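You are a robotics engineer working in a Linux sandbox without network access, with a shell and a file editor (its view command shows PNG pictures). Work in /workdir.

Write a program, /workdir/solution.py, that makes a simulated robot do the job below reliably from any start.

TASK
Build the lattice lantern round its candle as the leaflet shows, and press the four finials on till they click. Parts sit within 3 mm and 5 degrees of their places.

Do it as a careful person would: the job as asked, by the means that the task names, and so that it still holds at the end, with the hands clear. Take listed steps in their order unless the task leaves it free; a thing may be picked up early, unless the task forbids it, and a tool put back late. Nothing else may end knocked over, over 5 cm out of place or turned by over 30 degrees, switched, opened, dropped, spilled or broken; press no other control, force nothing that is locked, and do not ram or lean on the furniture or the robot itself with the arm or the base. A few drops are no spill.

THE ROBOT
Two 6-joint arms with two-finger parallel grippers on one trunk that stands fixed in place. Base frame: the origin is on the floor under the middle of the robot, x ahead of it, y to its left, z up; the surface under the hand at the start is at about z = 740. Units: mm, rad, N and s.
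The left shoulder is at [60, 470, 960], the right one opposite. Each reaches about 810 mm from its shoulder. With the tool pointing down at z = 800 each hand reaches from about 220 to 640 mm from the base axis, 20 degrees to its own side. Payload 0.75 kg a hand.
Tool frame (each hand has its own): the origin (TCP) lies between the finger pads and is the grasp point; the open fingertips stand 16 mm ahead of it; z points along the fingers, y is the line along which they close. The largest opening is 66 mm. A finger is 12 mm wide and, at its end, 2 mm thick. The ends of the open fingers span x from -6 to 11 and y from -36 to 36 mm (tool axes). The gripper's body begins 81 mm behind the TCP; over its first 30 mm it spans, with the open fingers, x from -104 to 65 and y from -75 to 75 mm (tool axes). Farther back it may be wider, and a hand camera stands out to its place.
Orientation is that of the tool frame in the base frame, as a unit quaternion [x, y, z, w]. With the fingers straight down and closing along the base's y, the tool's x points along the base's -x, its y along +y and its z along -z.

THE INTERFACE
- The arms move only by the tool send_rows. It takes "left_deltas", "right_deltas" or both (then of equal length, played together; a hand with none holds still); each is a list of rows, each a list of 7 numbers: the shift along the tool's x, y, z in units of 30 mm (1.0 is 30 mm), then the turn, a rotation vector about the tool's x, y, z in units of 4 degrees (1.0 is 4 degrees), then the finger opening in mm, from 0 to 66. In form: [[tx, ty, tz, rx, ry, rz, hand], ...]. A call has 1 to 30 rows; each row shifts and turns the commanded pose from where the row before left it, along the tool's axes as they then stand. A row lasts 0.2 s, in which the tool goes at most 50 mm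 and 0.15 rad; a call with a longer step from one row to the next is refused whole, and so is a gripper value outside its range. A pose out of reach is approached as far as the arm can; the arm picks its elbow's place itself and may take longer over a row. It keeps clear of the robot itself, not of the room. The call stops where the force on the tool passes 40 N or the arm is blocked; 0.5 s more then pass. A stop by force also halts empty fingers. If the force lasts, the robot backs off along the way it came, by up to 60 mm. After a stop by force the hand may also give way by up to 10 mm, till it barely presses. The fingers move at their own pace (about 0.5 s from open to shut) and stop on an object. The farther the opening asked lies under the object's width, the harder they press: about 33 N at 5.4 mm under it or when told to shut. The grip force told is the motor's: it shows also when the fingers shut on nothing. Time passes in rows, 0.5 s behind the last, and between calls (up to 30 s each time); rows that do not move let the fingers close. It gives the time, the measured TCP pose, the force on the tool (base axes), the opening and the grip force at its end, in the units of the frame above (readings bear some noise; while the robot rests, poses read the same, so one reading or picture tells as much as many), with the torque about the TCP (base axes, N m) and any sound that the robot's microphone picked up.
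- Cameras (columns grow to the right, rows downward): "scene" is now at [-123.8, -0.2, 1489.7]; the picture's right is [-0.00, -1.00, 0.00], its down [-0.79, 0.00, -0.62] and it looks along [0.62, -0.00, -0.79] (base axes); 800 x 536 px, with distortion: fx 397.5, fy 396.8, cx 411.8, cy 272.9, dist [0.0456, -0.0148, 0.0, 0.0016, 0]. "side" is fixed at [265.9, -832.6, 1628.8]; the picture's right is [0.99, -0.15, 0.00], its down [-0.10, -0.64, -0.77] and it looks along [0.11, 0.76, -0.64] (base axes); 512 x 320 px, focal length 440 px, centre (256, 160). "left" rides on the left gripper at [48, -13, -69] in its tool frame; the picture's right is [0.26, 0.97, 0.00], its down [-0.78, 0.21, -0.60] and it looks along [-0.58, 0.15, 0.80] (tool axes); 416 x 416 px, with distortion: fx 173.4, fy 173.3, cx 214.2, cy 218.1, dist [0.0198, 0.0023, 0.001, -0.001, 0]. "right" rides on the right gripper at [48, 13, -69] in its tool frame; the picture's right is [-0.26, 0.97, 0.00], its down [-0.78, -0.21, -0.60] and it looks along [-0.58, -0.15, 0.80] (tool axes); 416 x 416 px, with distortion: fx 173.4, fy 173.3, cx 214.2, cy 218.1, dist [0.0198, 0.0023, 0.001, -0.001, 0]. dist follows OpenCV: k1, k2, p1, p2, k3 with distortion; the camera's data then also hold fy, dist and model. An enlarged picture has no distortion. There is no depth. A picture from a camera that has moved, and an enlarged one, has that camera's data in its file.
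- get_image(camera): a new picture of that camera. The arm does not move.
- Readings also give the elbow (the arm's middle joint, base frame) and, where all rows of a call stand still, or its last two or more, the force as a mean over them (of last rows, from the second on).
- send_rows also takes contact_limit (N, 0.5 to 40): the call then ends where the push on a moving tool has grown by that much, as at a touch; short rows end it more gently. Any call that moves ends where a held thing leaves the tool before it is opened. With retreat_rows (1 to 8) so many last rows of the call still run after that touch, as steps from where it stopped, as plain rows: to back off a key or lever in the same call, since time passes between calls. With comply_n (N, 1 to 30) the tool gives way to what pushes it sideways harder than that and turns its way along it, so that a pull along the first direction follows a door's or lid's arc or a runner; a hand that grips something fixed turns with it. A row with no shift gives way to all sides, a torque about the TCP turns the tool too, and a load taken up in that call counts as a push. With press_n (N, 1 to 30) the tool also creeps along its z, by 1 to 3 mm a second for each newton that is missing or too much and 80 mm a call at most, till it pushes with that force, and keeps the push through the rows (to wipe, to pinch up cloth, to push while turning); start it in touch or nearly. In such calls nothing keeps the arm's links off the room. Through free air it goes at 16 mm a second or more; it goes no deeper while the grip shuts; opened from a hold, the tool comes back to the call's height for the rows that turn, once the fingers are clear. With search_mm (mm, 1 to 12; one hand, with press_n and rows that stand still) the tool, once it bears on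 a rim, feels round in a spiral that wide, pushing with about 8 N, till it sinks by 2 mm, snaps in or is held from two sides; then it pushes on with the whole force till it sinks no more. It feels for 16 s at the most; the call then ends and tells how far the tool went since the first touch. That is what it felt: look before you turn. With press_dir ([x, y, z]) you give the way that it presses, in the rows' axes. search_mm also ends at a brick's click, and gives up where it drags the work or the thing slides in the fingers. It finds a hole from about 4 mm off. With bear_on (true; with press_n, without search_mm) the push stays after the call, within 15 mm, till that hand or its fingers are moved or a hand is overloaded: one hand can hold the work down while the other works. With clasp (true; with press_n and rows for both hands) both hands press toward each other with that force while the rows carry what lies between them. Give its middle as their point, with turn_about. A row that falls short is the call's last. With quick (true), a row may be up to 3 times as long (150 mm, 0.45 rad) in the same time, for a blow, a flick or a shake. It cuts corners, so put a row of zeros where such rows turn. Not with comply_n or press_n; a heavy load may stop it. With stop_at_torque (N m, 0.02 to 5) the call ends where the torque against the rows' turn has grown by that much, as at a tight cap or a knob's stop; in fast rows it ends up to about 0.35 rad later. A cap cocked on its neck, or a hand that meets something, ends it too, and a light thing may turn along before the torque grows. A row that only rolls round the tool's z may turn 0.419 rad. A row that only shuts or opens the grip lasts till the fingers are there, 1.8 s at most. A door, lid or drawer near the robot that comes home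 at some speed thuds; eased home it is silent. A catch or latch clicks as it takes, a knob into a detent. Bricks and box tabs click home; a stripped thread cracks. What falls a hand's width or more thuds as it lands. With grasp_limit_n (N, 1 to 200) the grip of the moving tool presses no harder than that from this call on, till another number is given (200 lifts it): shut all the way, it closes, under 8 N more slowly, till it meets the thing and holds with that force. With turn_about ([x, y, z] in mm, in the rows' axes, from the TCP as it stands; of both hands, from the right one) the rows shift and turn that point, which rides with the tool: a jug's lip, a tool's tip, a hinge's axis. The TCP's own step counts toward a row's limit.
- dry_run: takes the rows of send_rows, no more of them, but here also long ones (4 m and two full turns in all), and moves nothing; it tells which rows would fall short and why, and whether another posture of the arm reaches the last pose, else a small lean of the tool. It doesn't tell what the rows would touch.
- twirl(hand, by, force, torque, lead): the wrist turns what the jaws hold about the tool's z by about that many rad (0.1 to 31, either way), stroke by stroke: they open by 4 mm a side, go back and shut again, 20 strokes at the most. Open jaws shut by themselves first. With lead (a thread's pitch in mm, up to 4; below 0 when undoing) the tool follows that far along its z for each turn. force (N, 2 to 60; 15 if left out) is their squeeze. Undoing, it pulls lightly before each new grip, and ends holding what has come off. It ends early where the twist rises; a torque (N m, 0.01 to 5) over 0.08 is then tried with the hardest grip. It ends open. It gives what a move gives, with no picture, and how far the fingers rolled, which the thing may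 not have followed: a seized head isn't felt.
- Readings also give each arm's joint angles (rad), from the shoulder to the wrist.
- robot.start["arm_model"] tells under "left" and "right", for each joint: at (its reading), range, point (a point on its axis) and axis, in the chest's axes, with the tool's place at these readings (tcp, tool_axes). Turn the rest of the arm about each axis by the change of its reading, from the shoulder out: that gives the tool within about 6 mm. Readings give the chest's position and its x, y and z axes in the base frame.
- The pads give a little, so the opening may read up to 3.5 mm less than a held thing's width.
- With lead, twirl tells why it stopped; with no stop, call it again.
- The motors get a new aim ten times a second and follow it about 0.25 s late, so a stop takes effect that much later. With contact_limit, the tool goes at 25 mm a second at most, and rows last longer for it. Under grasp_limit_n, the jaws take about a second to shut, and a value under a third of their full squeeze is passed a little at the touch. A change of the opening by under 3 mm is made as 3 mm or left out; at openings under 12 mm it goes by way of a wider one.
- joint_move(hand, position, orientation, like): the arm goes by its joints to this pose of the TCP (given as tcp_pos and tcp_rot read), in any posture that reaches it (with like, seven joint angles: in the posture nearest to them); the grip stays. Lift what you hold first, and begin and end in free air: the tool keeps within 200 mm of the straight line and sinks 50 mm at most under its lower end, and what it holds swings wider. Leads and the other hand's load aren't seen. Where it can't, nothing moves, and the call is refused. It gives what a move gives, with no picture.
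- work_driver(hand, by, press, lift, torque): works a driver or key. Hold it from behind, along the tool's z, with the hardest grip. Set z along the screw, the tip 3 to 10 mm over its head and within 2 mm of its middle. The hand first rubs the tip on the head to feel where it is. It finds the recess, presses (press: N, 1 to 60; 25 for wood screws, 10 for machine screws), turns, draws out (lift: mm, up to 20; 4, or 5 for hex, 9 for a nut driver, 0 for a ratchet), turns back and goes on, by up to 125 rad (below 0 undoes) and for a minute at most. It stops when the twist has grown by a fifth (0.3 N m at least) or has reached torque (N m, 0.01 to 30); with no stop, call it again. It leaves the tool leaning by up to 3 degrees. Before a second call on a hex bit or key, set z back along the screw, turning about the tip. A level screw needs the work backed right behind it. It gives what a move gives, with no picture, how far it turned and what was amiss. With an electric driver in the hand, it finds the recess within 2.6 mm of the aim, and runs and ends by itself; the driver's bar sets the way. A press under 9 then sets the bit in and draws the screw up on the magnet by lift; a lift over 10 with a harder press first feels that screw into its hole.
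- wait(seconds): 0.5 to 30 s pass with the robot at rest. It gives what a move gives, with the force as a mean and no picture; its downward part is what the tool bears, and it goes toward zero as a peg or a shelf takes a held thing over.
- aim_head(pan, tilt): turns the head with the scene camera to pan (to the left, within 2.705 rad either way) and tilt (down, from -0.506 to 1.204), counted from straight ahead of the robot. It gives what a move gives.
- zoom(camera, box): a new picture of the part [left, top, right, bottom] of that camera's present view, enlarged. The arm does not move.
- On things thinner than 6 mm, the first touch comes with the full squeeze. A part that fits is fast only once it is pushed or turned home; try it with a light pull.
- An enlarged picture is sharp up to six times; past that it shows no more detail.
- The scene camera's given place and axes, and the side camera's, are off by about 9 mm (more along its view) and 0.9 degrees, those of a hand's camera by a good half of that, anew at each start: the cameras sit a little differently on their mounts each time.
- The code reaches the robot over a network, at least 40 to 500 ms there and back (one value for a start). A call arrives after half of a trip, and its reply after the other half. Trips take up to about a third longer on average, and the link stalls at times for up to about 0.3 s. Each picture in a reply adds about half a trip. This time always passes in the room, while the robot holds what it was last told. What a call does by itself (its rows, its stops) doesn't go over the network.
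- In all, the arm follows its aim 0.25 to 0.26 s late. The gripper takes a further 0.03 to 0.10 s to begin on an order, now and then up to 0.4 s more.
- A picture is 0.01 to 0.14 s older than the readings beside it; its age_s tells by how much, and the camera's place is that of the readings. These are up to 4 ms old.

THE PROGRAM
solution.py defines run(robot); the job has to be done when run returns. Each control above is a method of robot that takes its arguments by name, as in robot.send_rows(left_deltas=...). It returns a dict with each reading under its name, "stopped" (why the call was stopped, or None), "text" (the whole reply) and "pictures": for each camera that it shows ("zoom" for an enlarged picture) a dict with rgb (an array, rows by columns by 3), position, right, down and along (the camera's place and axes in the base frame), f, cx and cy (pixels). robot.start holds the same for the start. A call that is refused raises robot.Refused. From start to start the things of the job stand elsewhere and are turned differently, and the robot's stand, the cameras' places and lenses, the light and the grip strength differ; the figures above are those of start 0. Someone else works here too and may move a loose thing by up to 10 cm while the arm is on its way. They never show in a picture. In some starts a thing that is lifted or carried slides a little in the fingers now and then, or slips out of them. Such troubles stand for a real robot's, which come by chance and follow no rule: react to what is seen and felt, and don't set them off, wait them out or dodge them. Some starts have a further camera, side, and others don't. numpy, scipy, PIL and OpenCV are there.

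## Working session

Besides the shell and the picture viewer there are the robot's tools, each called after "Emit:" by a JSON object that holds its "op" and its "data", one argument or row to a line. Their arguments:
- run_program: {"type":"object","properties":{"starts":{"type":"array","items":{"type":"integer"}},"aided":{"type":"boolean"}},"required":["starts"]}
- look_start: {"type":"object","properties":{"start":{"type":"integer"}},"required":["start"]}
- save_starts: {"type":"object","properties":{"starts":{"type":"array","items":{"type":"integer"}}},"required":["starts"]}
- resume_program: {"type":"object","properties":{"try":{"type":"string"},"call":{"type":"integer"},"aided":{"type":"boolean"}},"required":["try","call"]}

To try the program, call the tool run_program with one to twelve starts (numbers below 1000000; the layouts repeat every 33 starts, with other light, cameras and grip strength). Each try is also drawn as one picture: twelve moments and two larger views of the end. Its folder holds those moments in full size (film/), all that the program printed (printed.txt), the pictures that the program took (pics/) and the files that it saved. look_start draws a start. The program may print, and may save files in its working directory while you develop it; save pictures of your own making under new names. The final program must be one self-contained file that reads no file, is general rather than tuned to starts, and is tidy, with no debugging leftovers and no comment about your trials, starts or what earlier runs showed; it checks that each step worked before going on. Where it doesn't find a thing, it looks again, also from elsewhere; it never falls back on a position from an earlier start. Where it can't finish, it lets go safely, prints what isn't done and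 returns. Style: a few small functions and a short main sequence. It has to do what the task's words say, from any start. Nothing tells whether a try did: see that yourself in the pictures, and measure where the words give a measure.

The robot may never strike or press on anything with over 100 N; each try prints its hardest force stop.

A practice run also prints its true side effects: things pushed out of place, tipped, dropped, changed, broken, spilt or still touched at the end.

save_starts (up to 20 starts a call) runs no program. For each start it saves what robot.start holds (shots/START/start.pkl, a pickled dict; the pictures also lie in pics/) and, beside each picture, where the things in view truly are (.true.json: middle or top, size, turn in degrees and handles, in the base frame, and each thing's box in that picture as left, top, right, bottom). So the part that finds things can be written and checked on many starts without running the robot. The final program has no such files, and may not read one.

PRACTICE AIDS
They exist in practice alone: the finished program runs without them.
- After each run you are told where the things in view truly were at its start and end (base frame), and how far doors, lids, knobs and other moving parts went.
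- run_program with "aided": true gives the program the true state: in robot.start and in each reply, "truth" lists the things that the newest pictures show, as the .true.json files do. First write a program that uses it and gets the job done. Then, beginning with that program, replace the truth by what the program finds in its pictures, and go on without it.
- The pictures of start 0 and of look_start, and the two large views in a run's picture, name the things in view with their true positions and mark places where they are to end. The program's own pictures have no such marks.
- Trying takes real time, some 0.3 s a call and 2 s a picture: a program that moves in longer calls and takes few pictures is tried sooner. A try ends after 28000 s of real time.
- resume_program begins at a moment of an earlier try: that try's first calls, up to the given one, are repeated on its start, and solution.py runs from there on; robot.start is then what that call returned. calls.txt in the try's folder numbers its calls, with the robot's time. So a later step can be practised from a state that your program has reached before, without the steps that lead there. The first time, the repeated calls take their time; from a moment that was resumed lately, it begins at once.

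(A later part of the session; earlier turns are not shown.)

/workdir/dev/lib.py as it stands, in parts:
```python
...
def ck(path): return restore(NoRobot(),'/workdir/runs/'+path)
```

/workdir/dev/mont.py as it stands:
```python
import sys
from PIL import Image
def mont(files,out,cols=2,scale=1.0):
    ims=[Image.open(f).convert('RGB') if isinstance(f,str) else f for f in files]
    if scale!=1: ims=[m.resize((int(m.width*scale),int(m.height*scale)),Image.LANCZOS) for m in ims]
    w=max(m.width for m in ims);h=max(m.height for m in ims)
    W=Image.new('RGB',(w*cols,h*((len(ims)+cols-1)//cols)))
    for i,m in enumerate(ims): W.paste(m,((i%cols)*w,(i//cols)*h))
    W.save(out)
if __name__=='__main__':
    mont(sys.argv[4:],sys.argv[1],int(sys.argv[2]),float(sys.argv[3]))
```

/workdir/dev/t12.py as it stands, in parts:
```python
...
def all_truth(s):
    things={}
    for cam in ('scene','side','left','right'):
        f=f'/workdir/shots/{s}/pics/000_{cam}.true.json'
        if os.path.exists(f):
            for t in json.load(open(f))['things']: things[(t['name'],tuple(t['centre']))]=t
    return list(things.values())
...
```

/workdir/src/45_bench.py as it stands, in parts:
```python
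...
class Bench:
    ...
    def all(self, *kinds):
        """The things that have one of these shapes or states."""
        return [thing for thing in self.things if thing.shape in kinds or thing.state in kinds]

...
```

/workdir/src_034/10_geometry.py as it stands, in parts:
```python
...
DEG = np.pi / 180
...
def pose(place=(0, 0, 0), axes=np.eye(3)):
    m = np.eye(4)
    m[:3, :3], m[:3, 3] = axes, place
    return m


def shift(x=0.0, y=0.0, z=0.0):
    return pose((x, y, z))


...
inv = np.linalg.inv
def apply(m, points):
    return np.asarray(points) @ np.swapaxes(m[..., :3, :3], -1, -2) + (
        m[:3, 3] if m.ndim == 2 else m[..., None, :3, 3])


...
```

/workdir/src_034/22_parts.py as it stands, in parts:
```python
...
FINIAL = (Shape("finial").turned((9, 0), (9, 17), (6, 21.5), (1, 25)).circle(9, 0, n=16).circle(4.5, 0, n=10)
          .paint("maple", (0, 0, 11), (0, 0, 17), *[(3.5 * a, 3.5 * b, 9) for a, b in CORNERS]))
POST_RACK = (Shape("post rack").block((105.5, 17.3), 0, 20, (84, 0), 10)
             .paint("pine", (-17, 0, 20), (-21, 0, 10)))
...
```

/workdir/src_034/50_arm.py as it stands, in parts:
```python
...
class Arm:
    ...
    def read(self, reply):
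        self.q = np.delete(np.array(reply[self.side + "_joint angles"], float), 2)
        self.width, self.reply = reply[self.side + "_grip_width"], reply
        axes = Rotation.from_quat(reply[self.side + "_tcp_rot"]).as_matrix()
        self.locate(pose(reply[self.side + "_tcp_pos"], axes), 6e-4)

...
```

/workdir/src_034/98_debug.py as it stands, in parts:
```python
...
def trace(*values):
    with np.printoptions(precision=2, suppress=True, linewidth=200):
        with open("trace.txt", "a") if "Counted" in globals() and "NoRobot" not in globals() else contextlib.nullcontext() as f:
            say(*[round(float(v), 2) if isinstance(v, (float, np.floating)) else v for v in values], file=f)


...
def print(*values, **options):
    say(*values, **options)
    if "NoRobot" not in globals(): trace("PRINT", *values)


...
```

```bash
cd /workdir; cp -r src src_036; grep -E "^fixtures|^errors" runs/036_*/trace.txt | cut -c1-220 | head -12; echo; grep -nE "^plan finial|^sight finial|PRINT|^awkward|^grasp|\[s[0-9]+\]|^search finial|CHECKPOINT|^refit" runs/036_start245/trace.txt | awk '!/search finial/ || ($(NF)>0.5 && $(NF-1)>0.38)' | cut -c1-170 | tail -75
```

```text
runs/036_start236/trace.txt:fixtures [   3.04 -325.42   -0.  ] [-123.5     0.2  1495.63]
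runs/036_start236/trace.txt:errors [ 0.41  0.11 -0.1  -1.8   1.26 -0.09  0.45  0.46  0.11  0.57  0.25  1.05  0.2   0.22  0.09] [ 1.54  0.95  1.15  1.15  0.23 13.94  2.43]
runs/036_start236/trace.txt:errors [-0.72 -0.11  0.1   2.63  0.68 -0.21  0.56  0.27  0.29 -1.21 -0.77 -1.57  0.08 -0.22 -0.01] [2.   2.18 1.31 2.4  3.72 2.34 3.67]
runs/036_start237/trace.txt:fixtures [   3.17 -325.19   -0.01] [-123.5    -0.1  1485.83]
runs/036_start237/trace.txt:errors [ 0.75  0.17 -0.05 -2.11 -0.76 -1.02 -0.47 -0.21  0.24  2.97  2.12 -0.66  0.4   0.9   0.46] [5.97 6.95 8.9  2.41 4.45 3.61 2.51]
runs/036_start237/trace.txt:errors [ 0.14  0.12 -0.08 -1.38  0.13 -0.23 -0.47  0.21  0.11 -0.3   1.24  2.   -0.87 -0.05 -0.06] [1.31 3.69 1.46 2.29 0.8  0.58 0.71]
runs/036_start238/trace.txt:fixtures [   3.1  -325.07   -0.  ] [-123.5   -0.1 1478.3]
runs/036_start238/trace.txt:errors [ 0.52  0.07 -0.09 -1.25  0.53 -2.24 -0.11  0.07  0.06  0.14 -1.09 -1.6   0.01 -0.15  0.55] [4.22 6.22 3.23 0.83 0.44 1.06 0.55]
runs/036_start238/trace.txt:errors [ 0.22 -0.01  0.12 -1.33  0.68  0.14 -0.3   0.34  0.06 -0.57  0.45 -0.02 -0.62 -0.3  -0.08] [1.43 7.84 5.7  1.77 2.2  2.03 0.39]
runs/036_start239/trace.txt:fixtures [   3.21 -325.2    -0.01] [-123.6    0.1 1487.8]
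runs/036_start239/trace.txt:errors [ 0.26 -0.04  0.07  0.47 -0.95  0.11 -0.22 -0.5   0.02 -0.8  -1.94  1.98 -0.26 -0.57 -0.31] [1.49 2.38 0.88 1.22 1.13 0.88 1.5 ]
runs/036_start239/trace.txt:errors [-0.87  0.04 -0.17  1.35  0.24  1.05 -0.7  -0.74 -0.1   0.52  1.01  2.77  0.62 -1.06 -0.55] [ 5.88 12.81  3.81  2.23  8.48  1.16  3.92]

1023:      [s135]
1024:refit True finial 0.55 [-0.17 -0.41 -0.03 -0.01  0.01  0.  ]
1025:      [s136]
1026:refit True finial 0.51 [-0.   -0.14 -0.01  0.   -0.01  0.  ]
1027:      [s137]
1028:refit True finial 0.54 [ 1.3   1.15  0.68 -0.    0.   -0.02]
1029:      [s138]
1031:CHECKPOINT 778 ['pos', 'pos', 'pos', 'pos', 'pan', 'pan', 'pan', 'pan', 'bas', 'cro', 'soc', 'can', 'fin', 'fin', 'fin']
1032:plan finial 4.74 0 0 4.74 right 50.0
1035:sight finial 0.53 [-1.55 -1.17 -0.17 -0.    0.01  0.25]
1036:      [s139]
1039:search finial [ 731.53 -302.75  748.92] 0.55 0.83
1040:PRINT Handling the finial: the finial is not where it was.
1041:refit True post 0.59 [ 0.02  0.   -0.02 -0.    0.    0.  ]
1042:      [s140]
1043:refit True finial 0.39 [-0.1  -0.29 -0.03 -0.01 -0.    0.  ]
1044:      [s141]
1045:refit True finial 0.56 [-0.17 -0.43 -0.03 -0.01  0.01  0.  ]
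1046:      [s142]
1047:refit True finial 0.5 [ 0.01 -0.14  0.    0.   -0.02  0.  ]
1048:      [s143]
1049:refit True finial 0.53 [ 1.23  0.94  0.69 -0.   -0.   -0.02]
1050:      [s144]
1052:CHECKPOINT 795 ['pos', 'pos', 'pos', 'pos', 'pan', 'pan', 'pan', 'pan', 'bas', 'cro', 'soc', 'can', 'fin', 'fin', 'fin']
1053:plan finial 5.93 0 0 5.93 right 60.0
1054:awkward 3.4 18
1057:sight finial 0.51 [-0.72  0.4  -0.63 -0.    0.01 -0.93]
1058:      [s145]
1061:search finial [ 732.52 -301.5   748.64] 0.48 0.62
1062:PRINT Handling the finial: the finial is not where it was.
1063:refit True post 0.6 [ 0.01 -0.01 -0.02 -0.    0.   -0.  ]
1064:      [s146]
1065:refit True finial 0.38 [-0.09 -0.28 -0.02 -0.01 -0.    0.  ]
1066:      [s147]
1067:refit True finial 0.55 [-0.16 -0.42 -0.03 -0.01  0.01  0.  ]
1068:      [s148]
1069:refit True finial 0.5 [ 0.01 -0.17  0.01 -0.   -0.02  0.  ]
1070:      [s149]
1072:CHECKPOINT 810 ['pos', 'pos', 'pos', 'pos', 'pan', 'pan', 'pan', 'pan', 'bas', 'cro', 'soc', 'can', 'fin', 'fin', 'fin']
1073:plan finial 6.13 0 0 6.13 right 60.0
1074:awkward 3.95 18
1077:sight finial 0.54 [-0.72 -0.95  0.02  0.   -0.01  0.95]
1078:      [s150]
1081:search finial [ 731.52 -302.41  748.98] 0.54 0.72
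1082:PRINT Handling the finial: the finial is not where it was.
1083:refit True post 0.6 [ 0.01  0.01 -0.02  0.    0.    0.01]
1084:      [s151]
1085:refit True finial 0.39 [-0.08 -0.26 -0.02 -0.   -0.01  0.  ]
1086:      [s152]
1087:refit True finial 0.55 [-0.18 -0.42 -0.04 -0.01  0.01  0.  ]
1088:      [s153]
1089:refit True finial 0.5 [ 0.   -0.18  0.   -0.   -0.02  0.  ]
1090:      [s154]
1091:refit True finial 0.52 [ 1.13  0.66  0.69 -0.   -0.   -0.01]
1092:      [s155]
1094:CHECKPOINT 827 ['pos', 'pos', 'pos', 'pos', 'pan', 'pan', 'pan', 'pan', 'bas', 'cro', 'soc', 'can', 'fin', 'fin', 'fin']
1095:plan finial 5.98 0 0 5.98 right 60.0
1096:awkward 4.06 18
1099:sight finial 0.59 [-0.4   1.14 -0.75 -0.02  0.04 -0.56]
1100:      [s156]
1105:grasp 0.0 [-0.26 -0.58  0.07 -0.16 -0.01  0.06] [-10.31  -4.58  19.57]
1106:PRINT Handling the finial: the fingers did not close on the finial.
1107:refit True post 0.6 [ 0.01 -0.01 -0.01  0.    0.   -0.01]
1108:      [s157]
1109:refit True finial 0.37 [-0.05 -0.18 -0.01 -0.   -0.01  0.  ]
1110:      [s158]
1111:refit True finial 0.55 [-0.16 -0.42 -0.03 -0.01  0.    0.  ]
1112:      [s159]
1113:refit True finial 0.5 [ 0.   -0.16 -0.   -0.   -0.01  0.  ]
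1114:      [s160]
1115:refit False finial 0.15 [-0.12  0.08 -0.12 -0.    0.01  0.  ]
1116:refit True finial 0.12 [-0.26 -0.07 -0.18  0.   -0.   -0.  ]
1117:      [s161]
1121:CHECKPOINT 848 ['pos', 'pos', 'pos', 'pos', 'pan', 'pan', 'pan', 'pan', 'bas', 'cro', 'soc', 'can', 'fin', 'fin', 'fin']
1137:PRINT Stopped: a finial was not found. Not done: finial, grille.
```

```bash
cd /workdir; sed -n 1095,1137p runs/036_start245/trace.txt | cut -c1-150; grep -nE "^plan finial|^sight finial|^awkward|^grasp" runs/036_start245/trace.txt | tail -32 | head -22| cut -c1-140; python dev/mont.py pics/a.png 3 0.6 runs/036_start245/s{139,145,150,156}_sight.jpg runs/036_start245/s{155,161}_refit.jpg
```

```text
plan finial 5.98 0 0 5.98 right 60.0
awkward 4.06 18
   arrived [-1.18 -0.35 -1.1 ]
   creep [-0.07 -0.04 -0.27  0.03  0.06  0.06]
sight finial 0.59 [-0.4   1.14 -0.75 -0.02  0.04 -0.56]
      [s156]
   near 44.0 [-0.55 -1.48 -0.79]
   near 22 [ 0.69 -0.68  0.37]
   near 0 [-0.24  0.58 -0.12]
   settle [-0.24  0.58 -0.12]
grasp 0.0 [-0.26 -0.58  0.07 -0.16 -0.01  0.06] [-10.31  -4.58  19.57]
PRINT Handling the finial: the fingers did not close on the finial.
refit True post 0.6 [ 0.01 -0.01 -0.01  0.    0.   -0.01]
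      [s157]
refit True finial 0.37 [-0.05 -0.18 -0.01 -0.   -0.01  0.  ]
      [s158]
refit True finial 0.55 [-0.16 -0.42 -0.03 -0.01  0.    0.  ]
      [s159]
refit True finial 0.5 [ 0.   -0.16 -0.   -0.   -0.01  0.  ]
      [s160]
refit False finial 0.15 [-0.12  0.08 -0.12 -0.    0.01  0.  ]
refit True finial 0.12 [-0.26 -0.07 -0.18  0.   -0.   -0.  ]
      [s161]
search finial [ 698.71 -107.02  749.08] 0.53 0.48
search finial [ 699.67 -176.21  748.59] 0.41 0.47
built pos:0.1/0.44 pos:0.3/0.66 pos:0.5/0.58 pos:0.0/0.00 pan:0.0/0.00 pan:0.3/0.48 pan:0.0/0.00 pan:0.6/0.48 bas:0.4/0.82 cro:0.8/0.80 soc:0.0/0.00 c
CHECKPOINT 848 ['pos', 'pos', 'pos', 'pos', 'pan', 'pan', 'pan', 'pan', 'bas', 'cro', 'soc', 'can', 'fin', 'fin', 'fin']
   creep [ 0.41  0.69  0.01 -0.08 -0.08 -0.07]
   creep [ 0.42  0.91 -0.05 -0.02 -0.12 -0.05]
   FORCE [-6.7, 0.0, -0.7]
   creep [-0.11  0.17 -0.27 -0.04 -0.15 -0.07]
   creep [ 0.3   0.37  0.4  -0.07 -0.1  -0.  ]
   creep [-0.03  0.53  0.05 -0.01 -0.09 -0.11]
   creep [-0.13  0.15  0.01 -0.03 -0.08 -0.13]
   creep [ 0.   -0.    0.    0.    0.01 -0.  ]
search finial [565.36 131.   749.28] 0.18 0.24
   creep [ 0.    0.01  0.1   0.    0.01 -0.  ]
search finial [520.43 131.11 749.28] 0.21 0.27
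   creep [-0.01 -0.1   0.01  0.    0.01  0.  ]
search finial [535.47 130.97 749.28] 0.23 0.26
   creep [ 0.1  -0.01 -0.    0.    0.01 -0.  ]
search finial [504.87 131.06 749.24] 0.3 0.26
PRINT Stopped: a finial was not found. Not done: finial, grille.
600:grasp 3.8 [ 0.69  0.67  0.67  0.09 -0.13  0.  ] [ -1.53   0.   118.89]
665:grasp 3.8 [ 0.42  0.06  0.6  -0.05  0.02 -0.03] [  1.53  -0.   118.89]
735:grasp 33.2 [ 0.03  0.8   0.32  0.17  0.16 -0.08] [-53.     4.1   18.28]
786:plan finial 8.72 0 1 1.68 right 60.0
789:sight finial 0.63 [-1.24  0.84  0.09  0.02 -0.02  2.04]
795:grasp 16.8 [-0.17 -0.21  0.37  0.17 -0.23  0.06] [-11.26   0.    16.5 ]
838:sight finial 0.7 [ 0.32  0.11 -0.42  0.12  0.22 -0.01]
846:sight finial 0.44 [ 0.32  0.26 -0.14  0.07  0.08 -0.01]
861:plan finial 7.04 0 0 1.78 right 70.0
864:sight finial 0.59 [-1.    0.23 -0.1   0.01  0.    0.79]
871:grasp 17.0 [-0.12 -0.17 -0.15 -0.03 -0.11 -0.14] [-12.22   0.    14.45]
917:sight finial 0.57 [-0.08  0.86 -0.3   0.21 -0.06  0.19]
924:sight finial 0.58 [-0.01  0.49  0.58  0.15 -0.03  0.12]
936:plan finial 5.26 0 0 2.4 right 60.0
939:sight finial 0.6 [-0.59  0.22  0.12 -0.02  0.01  0.24]
947:grasp 16.8 [-0.5  -0.23 -0.39  0.08 -0.32  0.49] [-11.26   0.    16.5 ]
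993:sight finial 0.71 [ 0.95  0.14  0.91  0.18 -0.03 -0.05]
1000:sight finial 0.63 [ 0.83  0.02  0.44 -0.01 -0.11  0.01]
1011:plan finial 2.86 0 0 2.86 right 50.0
1014:sight finial 0.37 [ 0.3  -0.23 -0.12 -0.    0.   -0.08]
1032:plan finial 4.74 0 0 4.74 right 50.0
1035:sight finial 0.53 [-1.55 -1.17 -0.17 -0.    0.01  0.25]
```

View /workdir/pics/a.png

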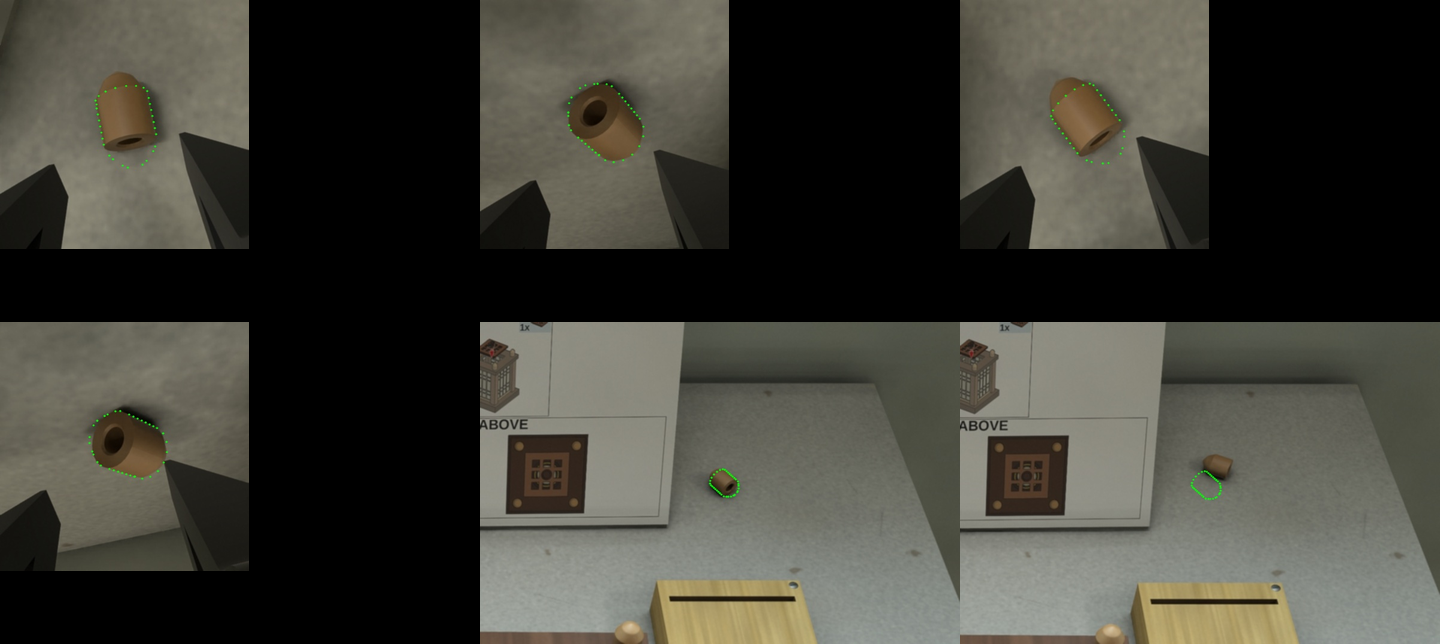

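```bash
cd /workdir; awk '/^search finial/ && $(NF)>0.58 && $(NF-1)>0.42 {print NR": "$0}' runs/036_start245/trace.txt | cut -c1-120; sed -n 1011,1020p runs/036_start245/trace.txt | cut -c1-140; grep -E "^search (post|pane)|^leaflet|^edges" runs/036_start245/trace.txt; cd dev; python - <<'E'
from lib import *
import lib
lib.trace=lambda *a:None
import re
for f in sorted(glob.glob('../runs/036_start245/ck*.pkl'),key=lambda f:int(re.findall(r'ck(\d+)',f)[0]))[-9:]:
    b,arms=ck(f[8:])
    print(f[-9:],[(apply(t.pose,(0,0,12.5))[:2].round(0),round(np.arctan2(t.pose[1,2],t.pose[0,2])/DEG)) for t in b.all(FINIAL) if t.state=='loose' and t.pose[0,3]>650])
print(b.high,b.cells.max(0))
E
cd ..; python dev/mont.py pics/a.png 3 0.8 runs/036_start245/s13[3-4]_*.jpg runs/036_start245/s138_refit.jpg
```

```text
13: search finial [ 400.24 -448.8   748.96] 0.63 0.98
14: search finial [ 511.65 -383.42  748.8 ] 0.61 0.94
15: search finial [ 320.27 -281.84  749.16] 0.65 0.96
16: search finial [ 735.18 -300.52  749.47] 0.57 0.79
1018: search finial [ 731.62 -302.95  748.87] 0.54 0.84
1039: search finial [ 731.53 -302.75  748.92] 0.55 0.83
1061: search finial [ 732.52 -301.5   748.64] 0.48 0.62
1081: search finial [ 731.52 -302.41  748.98] 0.54 0.72
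plan finial 2.86 0 0 2.86 right 50.0
   arrived [-0.36  0.53  0.17]
   creep [ 0.7   0.97  0.17 -0.06 -0.08 -0.06]
sight finial 0.37 [ 0.3  -0.23 -0.12 -0.    0.   -0.08]
      [s133]
   creep [ 0.04 -0.09  0.    0.01 -0.   -0.01]
   creep [-0.09 -0.03  0.02  0.01 -0.   -0.  ]
search finial [ 731.62 -302.95  748.87] 0.54 0.84
PRINT Handling the finial: the finial is not where it was.
refit True post 0.59 [ 0.01 -0.   -0.02 -0.    0.    0.  ]
search post rack [393.37  45.92 742.29] 0.63 0.93
search pane rack [ 395.2  -276.65  737.09] 0.76 0.89
edges -156.45 -486.0 279.0
leaflet [280.59 -84.24] 0.97 [3.11 1.76 7.63] [ 2.05 -0.68 -0.6 ]
ck684.pkl [(array([ 724., -307.]), -150)]
ck701.pkl [(array([ 724., -307.]), -150)]
ck743.pkl [(array([ 724., -307.]), -150)]
ck761.pkl [(array([ 724., -307.]), -150)]
ck778.pkl [(array([ 722., -308.]), -150)]
ck795.pkl [(array([ 722., -308.]), -150)]
ck810.pkl [(array([ 722., -308.]), -151)]
ck827.pkl [(array([ 722., -308.]), -150)]
ck848.pkl []
[693.86 279.  ] [721. 306.   0.]
```

View /workdir/pics/a.png

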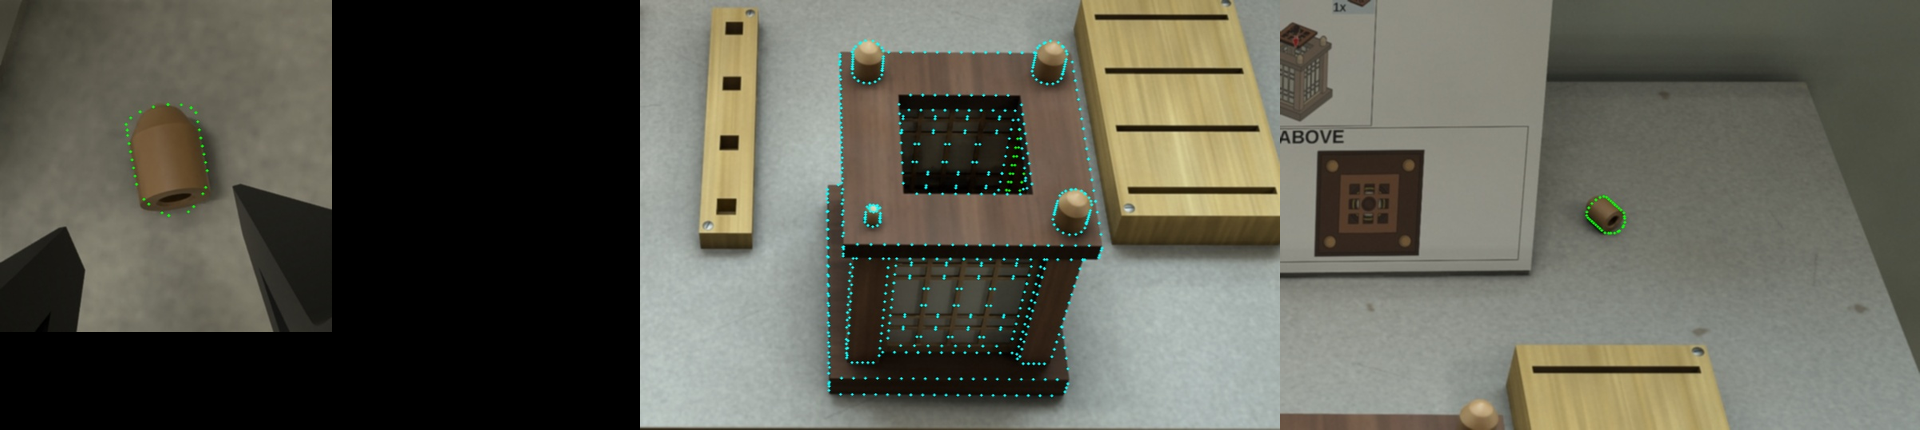

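```bash
cd /workdir/dev; cat > z5.py <<'E'
from t12 import *
import re
lib.trace=lambda *a:None
n=0
for d in sorted(glob.glob('../runs/03[2356]_*')):
    fs=sorted(glob.glob(d+'/ck*.pkl'),key=lambda f:int(re.findall(r'ck(\d+)',f)[0]))
    if not fs: continue
    b,_=ck(fs[0][8:]);T=all_truth(int(d.split('start')[1])%33);x0,y0=sorted([t['centre'] for t in T if t['name']=='grooved post'])[0][:2]
    to=shift(x0,y0,740)@inv(b.all(POST_RACK)[0].pose);out=[]
    for t in b.all(FINIAL):
        m=to@t.pose;c=apply(m,(0,0,12.5));yaw=np.arctan2(m[1,2],m[0,2])/DEG
        tr=[u for u in T if u['name']=='finial' and np.hypot(*(c[:2]-u['centre'][:2]))<12]
        e=(yaw-tr[0]['yaw']+180)%360-180 if tr else None;n+=bool(tr)
        if e is None or abs(e)>8: out.append(f"({c[0]-x0:.0f},{c[1]-y0:.0f} yaw {yaw:.0f} err {None if e is None else round(e)})")
    print(d[8:],int(d.split('start')[1])%33,len(b.all(FINIAL)),*out)
print(n)
E
python z5.py; grep -c "finial is not where" ../runs/03[2-6]*/printed.txt | grep -v ":0"
```

```text
032_start165 0 4 (20,-466 yaw -99 err 36) (-38,-430 yaw -153 err None) (7,181 yaw -137 err None) (-62,47 yaw 89 err None)
032_start167 2 4 (194,-460 yaw -25 err 37) (-9,-439 yaw -44 err None) (-66,-441 yaw 135 err 39) (218,-275 yaw 121 err None)
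032_start168 3 3 (85,-500 yaw 3 err None) (98,-437 yaw -101 err 37) (-54,-329 yaw -49 err 40)
032_start170 5 4 (171,-448 yaw 173 err 40) (248,-484 yaw 105 err None) (2,177 yaw 44 err None) (45,133 yaw 45 err None)
032_start171 6 4 (220,-481 yaw 161 err 40) (-86,-351 yaw -89 err None) (96,-470 yaw -89 err None) (271,-436 yaw 73 err 41)
032_start173 8 4 (260,-453 yaw -107 err 36) (-4,-462 yaw -166 err 39) (-12,-412 yaw -110 err None) (-72,-356 yaw 136 err None)
032_start174 9 3 (46,-462 yaw -90 err None) (229,-185 yaw 56 err 42) (122,-465 yaw -133 err None)
032_start176 11 2 (202,-473 yaw -33 err 39) (-111,-351 yaw 29 err 38)
032_start177 12 4 (189,-168 yaw 148 err 40) (229,-464 yaw -4 err 38) (-92,-444 yaw -44 err None) (169,-415 yaw -130 err None)
032_start179 14 4 (22,-489 yaw 36 err 38) (127,-442 yaw -72 err 38) (-75,-340 yaw -117 err 39) (335,-353 yaw -150 err None)
032_start180 15 4 (-26,-475 yaw 6 err 38) (-111,-406 yaw -21 err None) (54,-439 yaw 133 err 39) (-23,-425 yaw -179 err 37)
032_start182 17 4 (104,-486 yaw 108 err None) (64,-446 yaw 177 err 39) (60,-399 yaw 32 err 37) (244,-406 yaw -106 err -52)
033_start183 18 4 (-106,-442 yaw 126 err None) (74,-426 yaw -88 err None) (-63,-330 yaw -155 err 40) (69,-474 yaw 90 err None)
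033_start185 20 4 (238,-479 yaw -75 err 39) (-83,-472 yaw -44 err None) (-100,-408 yaw -60 err 39) (18,64 yaw 46 err None)
033_start186 21 4 (172,-457 yaw -90 err None) (-86,-343 yaw 135 err None) (-33,-308 yaw 115 err 41) (236,-428 yaw 164 err 82)
033_start188 23 3 (91,-446 yaw -90 err None) (61,-503 yaw 152 err 38) (13,-447 yaw -44 err None)
033_start189 24 4 (67,-487 yaw -32 err None) (274,-472 yaw 50 err 38) (-107,-454 yaw 105 err 39) (77,-444 yaw -180 err 38)
033_start191 26 3 (-72,-422 yaw -44 err None) (301,-467 yaw -180 err None) (137,-420 yaw -133 err 35)
033_start193 28 4 (199,-430 yaw 30 err 39) (-69,-433 yaw -44 err None) (-9,-483 yaw 135 err None) (11,-424 yaw -117 err 37)
033_start197 32 2 (-37,-353 yaw -41 err None) (-7,-457 yaw 25 err 40)
033_start198 0 4 (4,183 yaw 2 err None) (19,-467 yaw -98 err 37) (-40,-431 yaw -154 err None) (-36,48 yaw -179 err None)
033_start199 1 4 (-77,-404 yaw 116 err None) (31,-485 yaw 106 err 40) (-62,-323 yaw 56 err 40) (181,-430 yaw -117 err 37)
033_start202 4 4 (6,-461 yaw -44 err None) (-60,-330 yaw 27 err 39) (-103,-394 yaw 175 err None) (79,-459 yaw -90 err None)
035_start225 27 3 (91,-455 yaw -78 err 40) (-96,-446 yaw 80 err None) (-87,-346 yaw 86 err 40)
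035_start228 30 3 (241,-229 yaw -170 err 40) (-64,-196 yaw -154 err 39) (-61,-281 yaw -33 err None)
036_start236 5 4 (170,-449 yaw 174 err 41) (247,-485 yaw 105 err None) (-117,-185 yaw -141 err 41) (-17,-143 yaw 176 err 40)
036_start237 6 4 (219,-481 yaw 161 err 40) (-31,-268 yaw -25 err None) (-20,-184 yaw 23 err 37) (269,-437 yaw 73 err 41)
036_start238 7 3 (-80,-304 yaw -60 err 39) (-12,-472 yaw -11 err None) (122,-419 yaw 91 err 39)
036_start239 8 4 (259,-453 yaw -105 err 38) (-5,-463 yaw -166 err 39) (-13,-413 yaw -109 err None) (-107,-196 yaw -105 err 38)
036_start240 9 3 (2,-114 yaw 18 err 37) (228,-186 yaw 51 err 37) (-32,-216 yaw -26 err 38)
036_start241 10 4 (-32,-108 yaw -60 err 38) (-73,-314 yaw 142 err 37) (229,-243 yaw -39 err None) (20,-164 yaw 84 err 39)
036_start242 11 2 (201,-473 yaw -33 err 39) (-112,-352 yaw 29 err 38)
036_start243 12 4 (189,-168 yaw 149 err 41) (229,-464 yaw -3 err 39) (-112,-296 yaw 178 err 39) (168,-416 yaw -131 err None)
036_start244 13 3 (-55,-241 yaw -26 err 37) (-60,-201 yaw -169 err 40) (-44,-456 yaw -135 err None)
036_start245 14 4 (20,-489 yaw 36 err 38) (125,-442 yaw -72 err 38) (-76,-341 yaw -117 err 39) (334,-353 yaw -149 err None)
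036_start246 15 4 (-28,-475 yaw 8 err 40) (-25,-426 yaw -178 err 38) (51,-439 yaw 133 err 39) (-112,-406 yaw -19 err None)
036_start247 16 4 (-14,-114 yaw 176 err None) (76,-485 yaw 148 err 39) (13,-158 yaw 14 err 38) (-37,-424 yaw -1 err 38)
79
../runs/032_start171/printed.txt:2
../runs/032_start174/printed.txt:2
../runs/032_start177/printed.txt:1
../runs/032_start179/printed.txt:1
../runs/032_start182/printed.txt:2
../runs/033_start185/printed.txt:1
../runs/033_start186/printed.txt:1
../runs/033_start188/printed.txt:1
../runs/033_start191/printed.txt:3
../runs/033_start193/printed.txt:1
../runs/033_start194/printed.txt:2
../runs/034_start225/printed.txt:2
../runs/034_start227/printed.txt:1
../runs/034_start228/printed.txt:1
../runs/034_start231/printed.txt:1
../runs/036_start245/printed.txt:4
```

```bash
cd /workdir; python - <<'E'
import glob,re
for f in sorted(glob.glob('runs/0[23]*/trace.txt')):
    L=open(f).read().split('\n')
    for i,l in enumerate(L):
        if l.startswith('awkward'):
            p=L[i-1].split()
            res=[]
            for m in L[i+1:]:
                if m.startswith('CHECKPOINT') or m.startswith('plan'): break
                if m.startswith(('grasp','PRINT','sight')): res.append(m[:22] if m.startswith('grasp') else m[6:70] if m.startswith('PRINT') else m[:17])
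            print(f[5:-10],'usual',p[5:8],l,'|',' | '.join(res)[:170])
E
echo; grep -h "^grasp" runs/03[2356]*/trace.txt | awk '$2>15 && $2<18.2' | wc -l; grep -h "did not close" runs/03*/printed.txt | sort | uniq -c
```

```text
028_start139 usual ['inf', 'left', '20.0'] awkward 5.03 | sight finial 0.68 | grasp 16.0 [ 0.61 -0.7
028_start142 usual ['inf', 'left', '20.0'] awkward inf | Stopped: no hand can move the finial. Not done: finial, grille.
028_start151 usual ['inf', 'left', '20.0'] awkward inf | Stopped: no hand can move the finial. Not done: finial, grille.
028_start157 usual ['8.75', 'right', '80.0'] awkward 1.1 | sight finial 0.18 | Handling the finial: the finial is not where it was.
028_start157 usual ['8.76', 'right', '80.0'] awkward 1.61 | sight finial 0.06 | Handling the finial: the finial is not where it was.
028_start157 usual ['8.76', 'right', '80.0'] awkward 1.71 | sight finial 0.11 | Handling the finial: the finial is not where it was.
028_start157 usual ['8.78', 'right', '80.0'] awkward 2.27 | sight finial 0.08 | Handling the finial: the finial is not where it was.
028_start157 usual ['8.79', 'right', '80.0'] awkward 2.35 | sight finial 0.07 | Handling the finial: the finial is not where it was.
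028_start157 usual ['8.79', 'right', '80.0'] awkward 2.36 | sight finial 0.18 | Handling the finial: the finial is not where it was.
028_start157 usual ['9.0', 'right', '80.0'] awkward 2.44 | sight finial 0.13 | Handling the finial: the finial is not where it was.
028_start157 usual ['9.0', 'right', '80.0'] awkward 2.53 | sight finial 0.17 | Handling the finial: the finial is not where it was.
028_start157 usual ['9.0', 'right', '80.0'] awkward 2.98 | sight finial 0.25 | Handling the finial: the finial is not where it was. | Stopped: a finial could not be put in its place. Not done: finia
030_start142 usual ['inf', 'left', '20.0'] awkward 3.99 25 | sight finial 0.62 | grasp 24.8 [ 0.02 -0.8
032_start167 usual ['inf', 'left', '20.0'] awkward 3.64 25 | sight finial 0.63 | grasp 24.4 [ 0.95 -0.0
032_start174 usual ['inf', 'left', '20.0'] awkward 4.26 18 | sight finial 0.46 | grasp 16.9 [1.22 0.18 
032_start174 usual ['inf', 'left', '20.0'] awkward 4.08 25 | sight finial 0.53 | grasp 24.2 [-0.08  0.5
032_start174 usual ['5.45', 'right', '90.0'] awkward 0.58 18 | sight finial 0.36 | Handling the finial: the finial is not where it was.
032_start174 usual ['5.46', 'right', '90.0'] awkward 1.43 18 | sight finial 0.59 | grasp 16.6 [ 0.07 -0.3
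032_start177 usual ['inf', 'left', '20.0'] awkward 2.16 18 | sight finial 0.71 | grasp 16.6 [ 0.5   0.1
032_start182 usual ['inf', 'left', '20.0'] awkward 1.42 18 | sight finial 0.58 | grasp 16.7 [ 0.61  0.3
033_start186 usual ['inf', 'left', '20.0'] awkward 2.52 25 | sight finial 0.74 | grasp 24.8 [ 0.12 -0.1
033_start191 usual ['inf', 'left', '20.0'] awkward 3.02 18 | sight finial 0.61 | grasp 16.8 [ 0.38 -0.1
033_start194 usual ['inf', 'left', '20.0'] awkward 1.87 25 | sight finial 0.15 | Handling the finial: the finial is not where it was.
033_start194 usual ['inf', 'left', '20.0'] awkward 2.13 25 | sight finial 0.21 | Handling the finial: the finial is not where it was.
033_start194 usual ['inf', 'left', '20.0'] awkward inf 18 | Stopped: no hand can move the finial. Not done: socket, candle, 
033_start197 usual ['inf', 'left', '20.0'] awkward 2.17 18 | sight finial 0.56 | grasp 16.7 [ 0.43 -0.1
033_start197 usual ['inf', 'left', '20.0'] awkward 2.86 25 | sight finial 0.67 | grasp 24.3 [ 0.26 -0.0
035_start228 usual ['inf', 'left', '0.0'] awkward 3.88 18 | sight finial 0.58 | grasp 16.6 [ 0.52  0.1
035_start228 usual ['inf', 'left', '0.0'] awkward 2.9 25 | sight finial 0.56 | grasp 24.2 [ 0.07 -0.2
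036_start238 usual ['inf', 'left', '0.0'] awkward 4.93 18 | sight finial 0.6  | grasp 16.5 [-0.53  0.8
036_start240 usual ['inf', 'left', '0.0'] awkward 4.6 18 | sight finial 0.55 | grasp 16.0 [-1.7   2.0
036_start240 usual ['inf', 'left', '0.0'] awkward 3.96 25 | sight finial 0.43 | grasp 25.5 [-0.04 -0.1
036_start241 usual ['inf', 'left', '0.0'] awkward 4.23 25 | sight finial 0.65 | grasp 24.9 [ 0.3  -0.5
036_start245 usual ['5.93', 'right', '60.0'] awkward 3.4 18 | sight finial 0.51 | Handling the finial: the finial is not where it was.
036_start245 usual ['6.13', 'right', '60.0'] awkward 3.95 18 | sight finial 0.54 | Handling the finial: the finial is not where it was.
036_start245 usual ['5.98', 'right', '60.0'] awkward 4.06 18 | sight finial 0.59 | grasp 0.0 [-0.26 -0.58 | Handling the finial: the fingers did not close on the finial.

215
      2 Handling the base: the fingers did not close on the base.
      2 Handling the finial: the fingers did not close on the finial.
```

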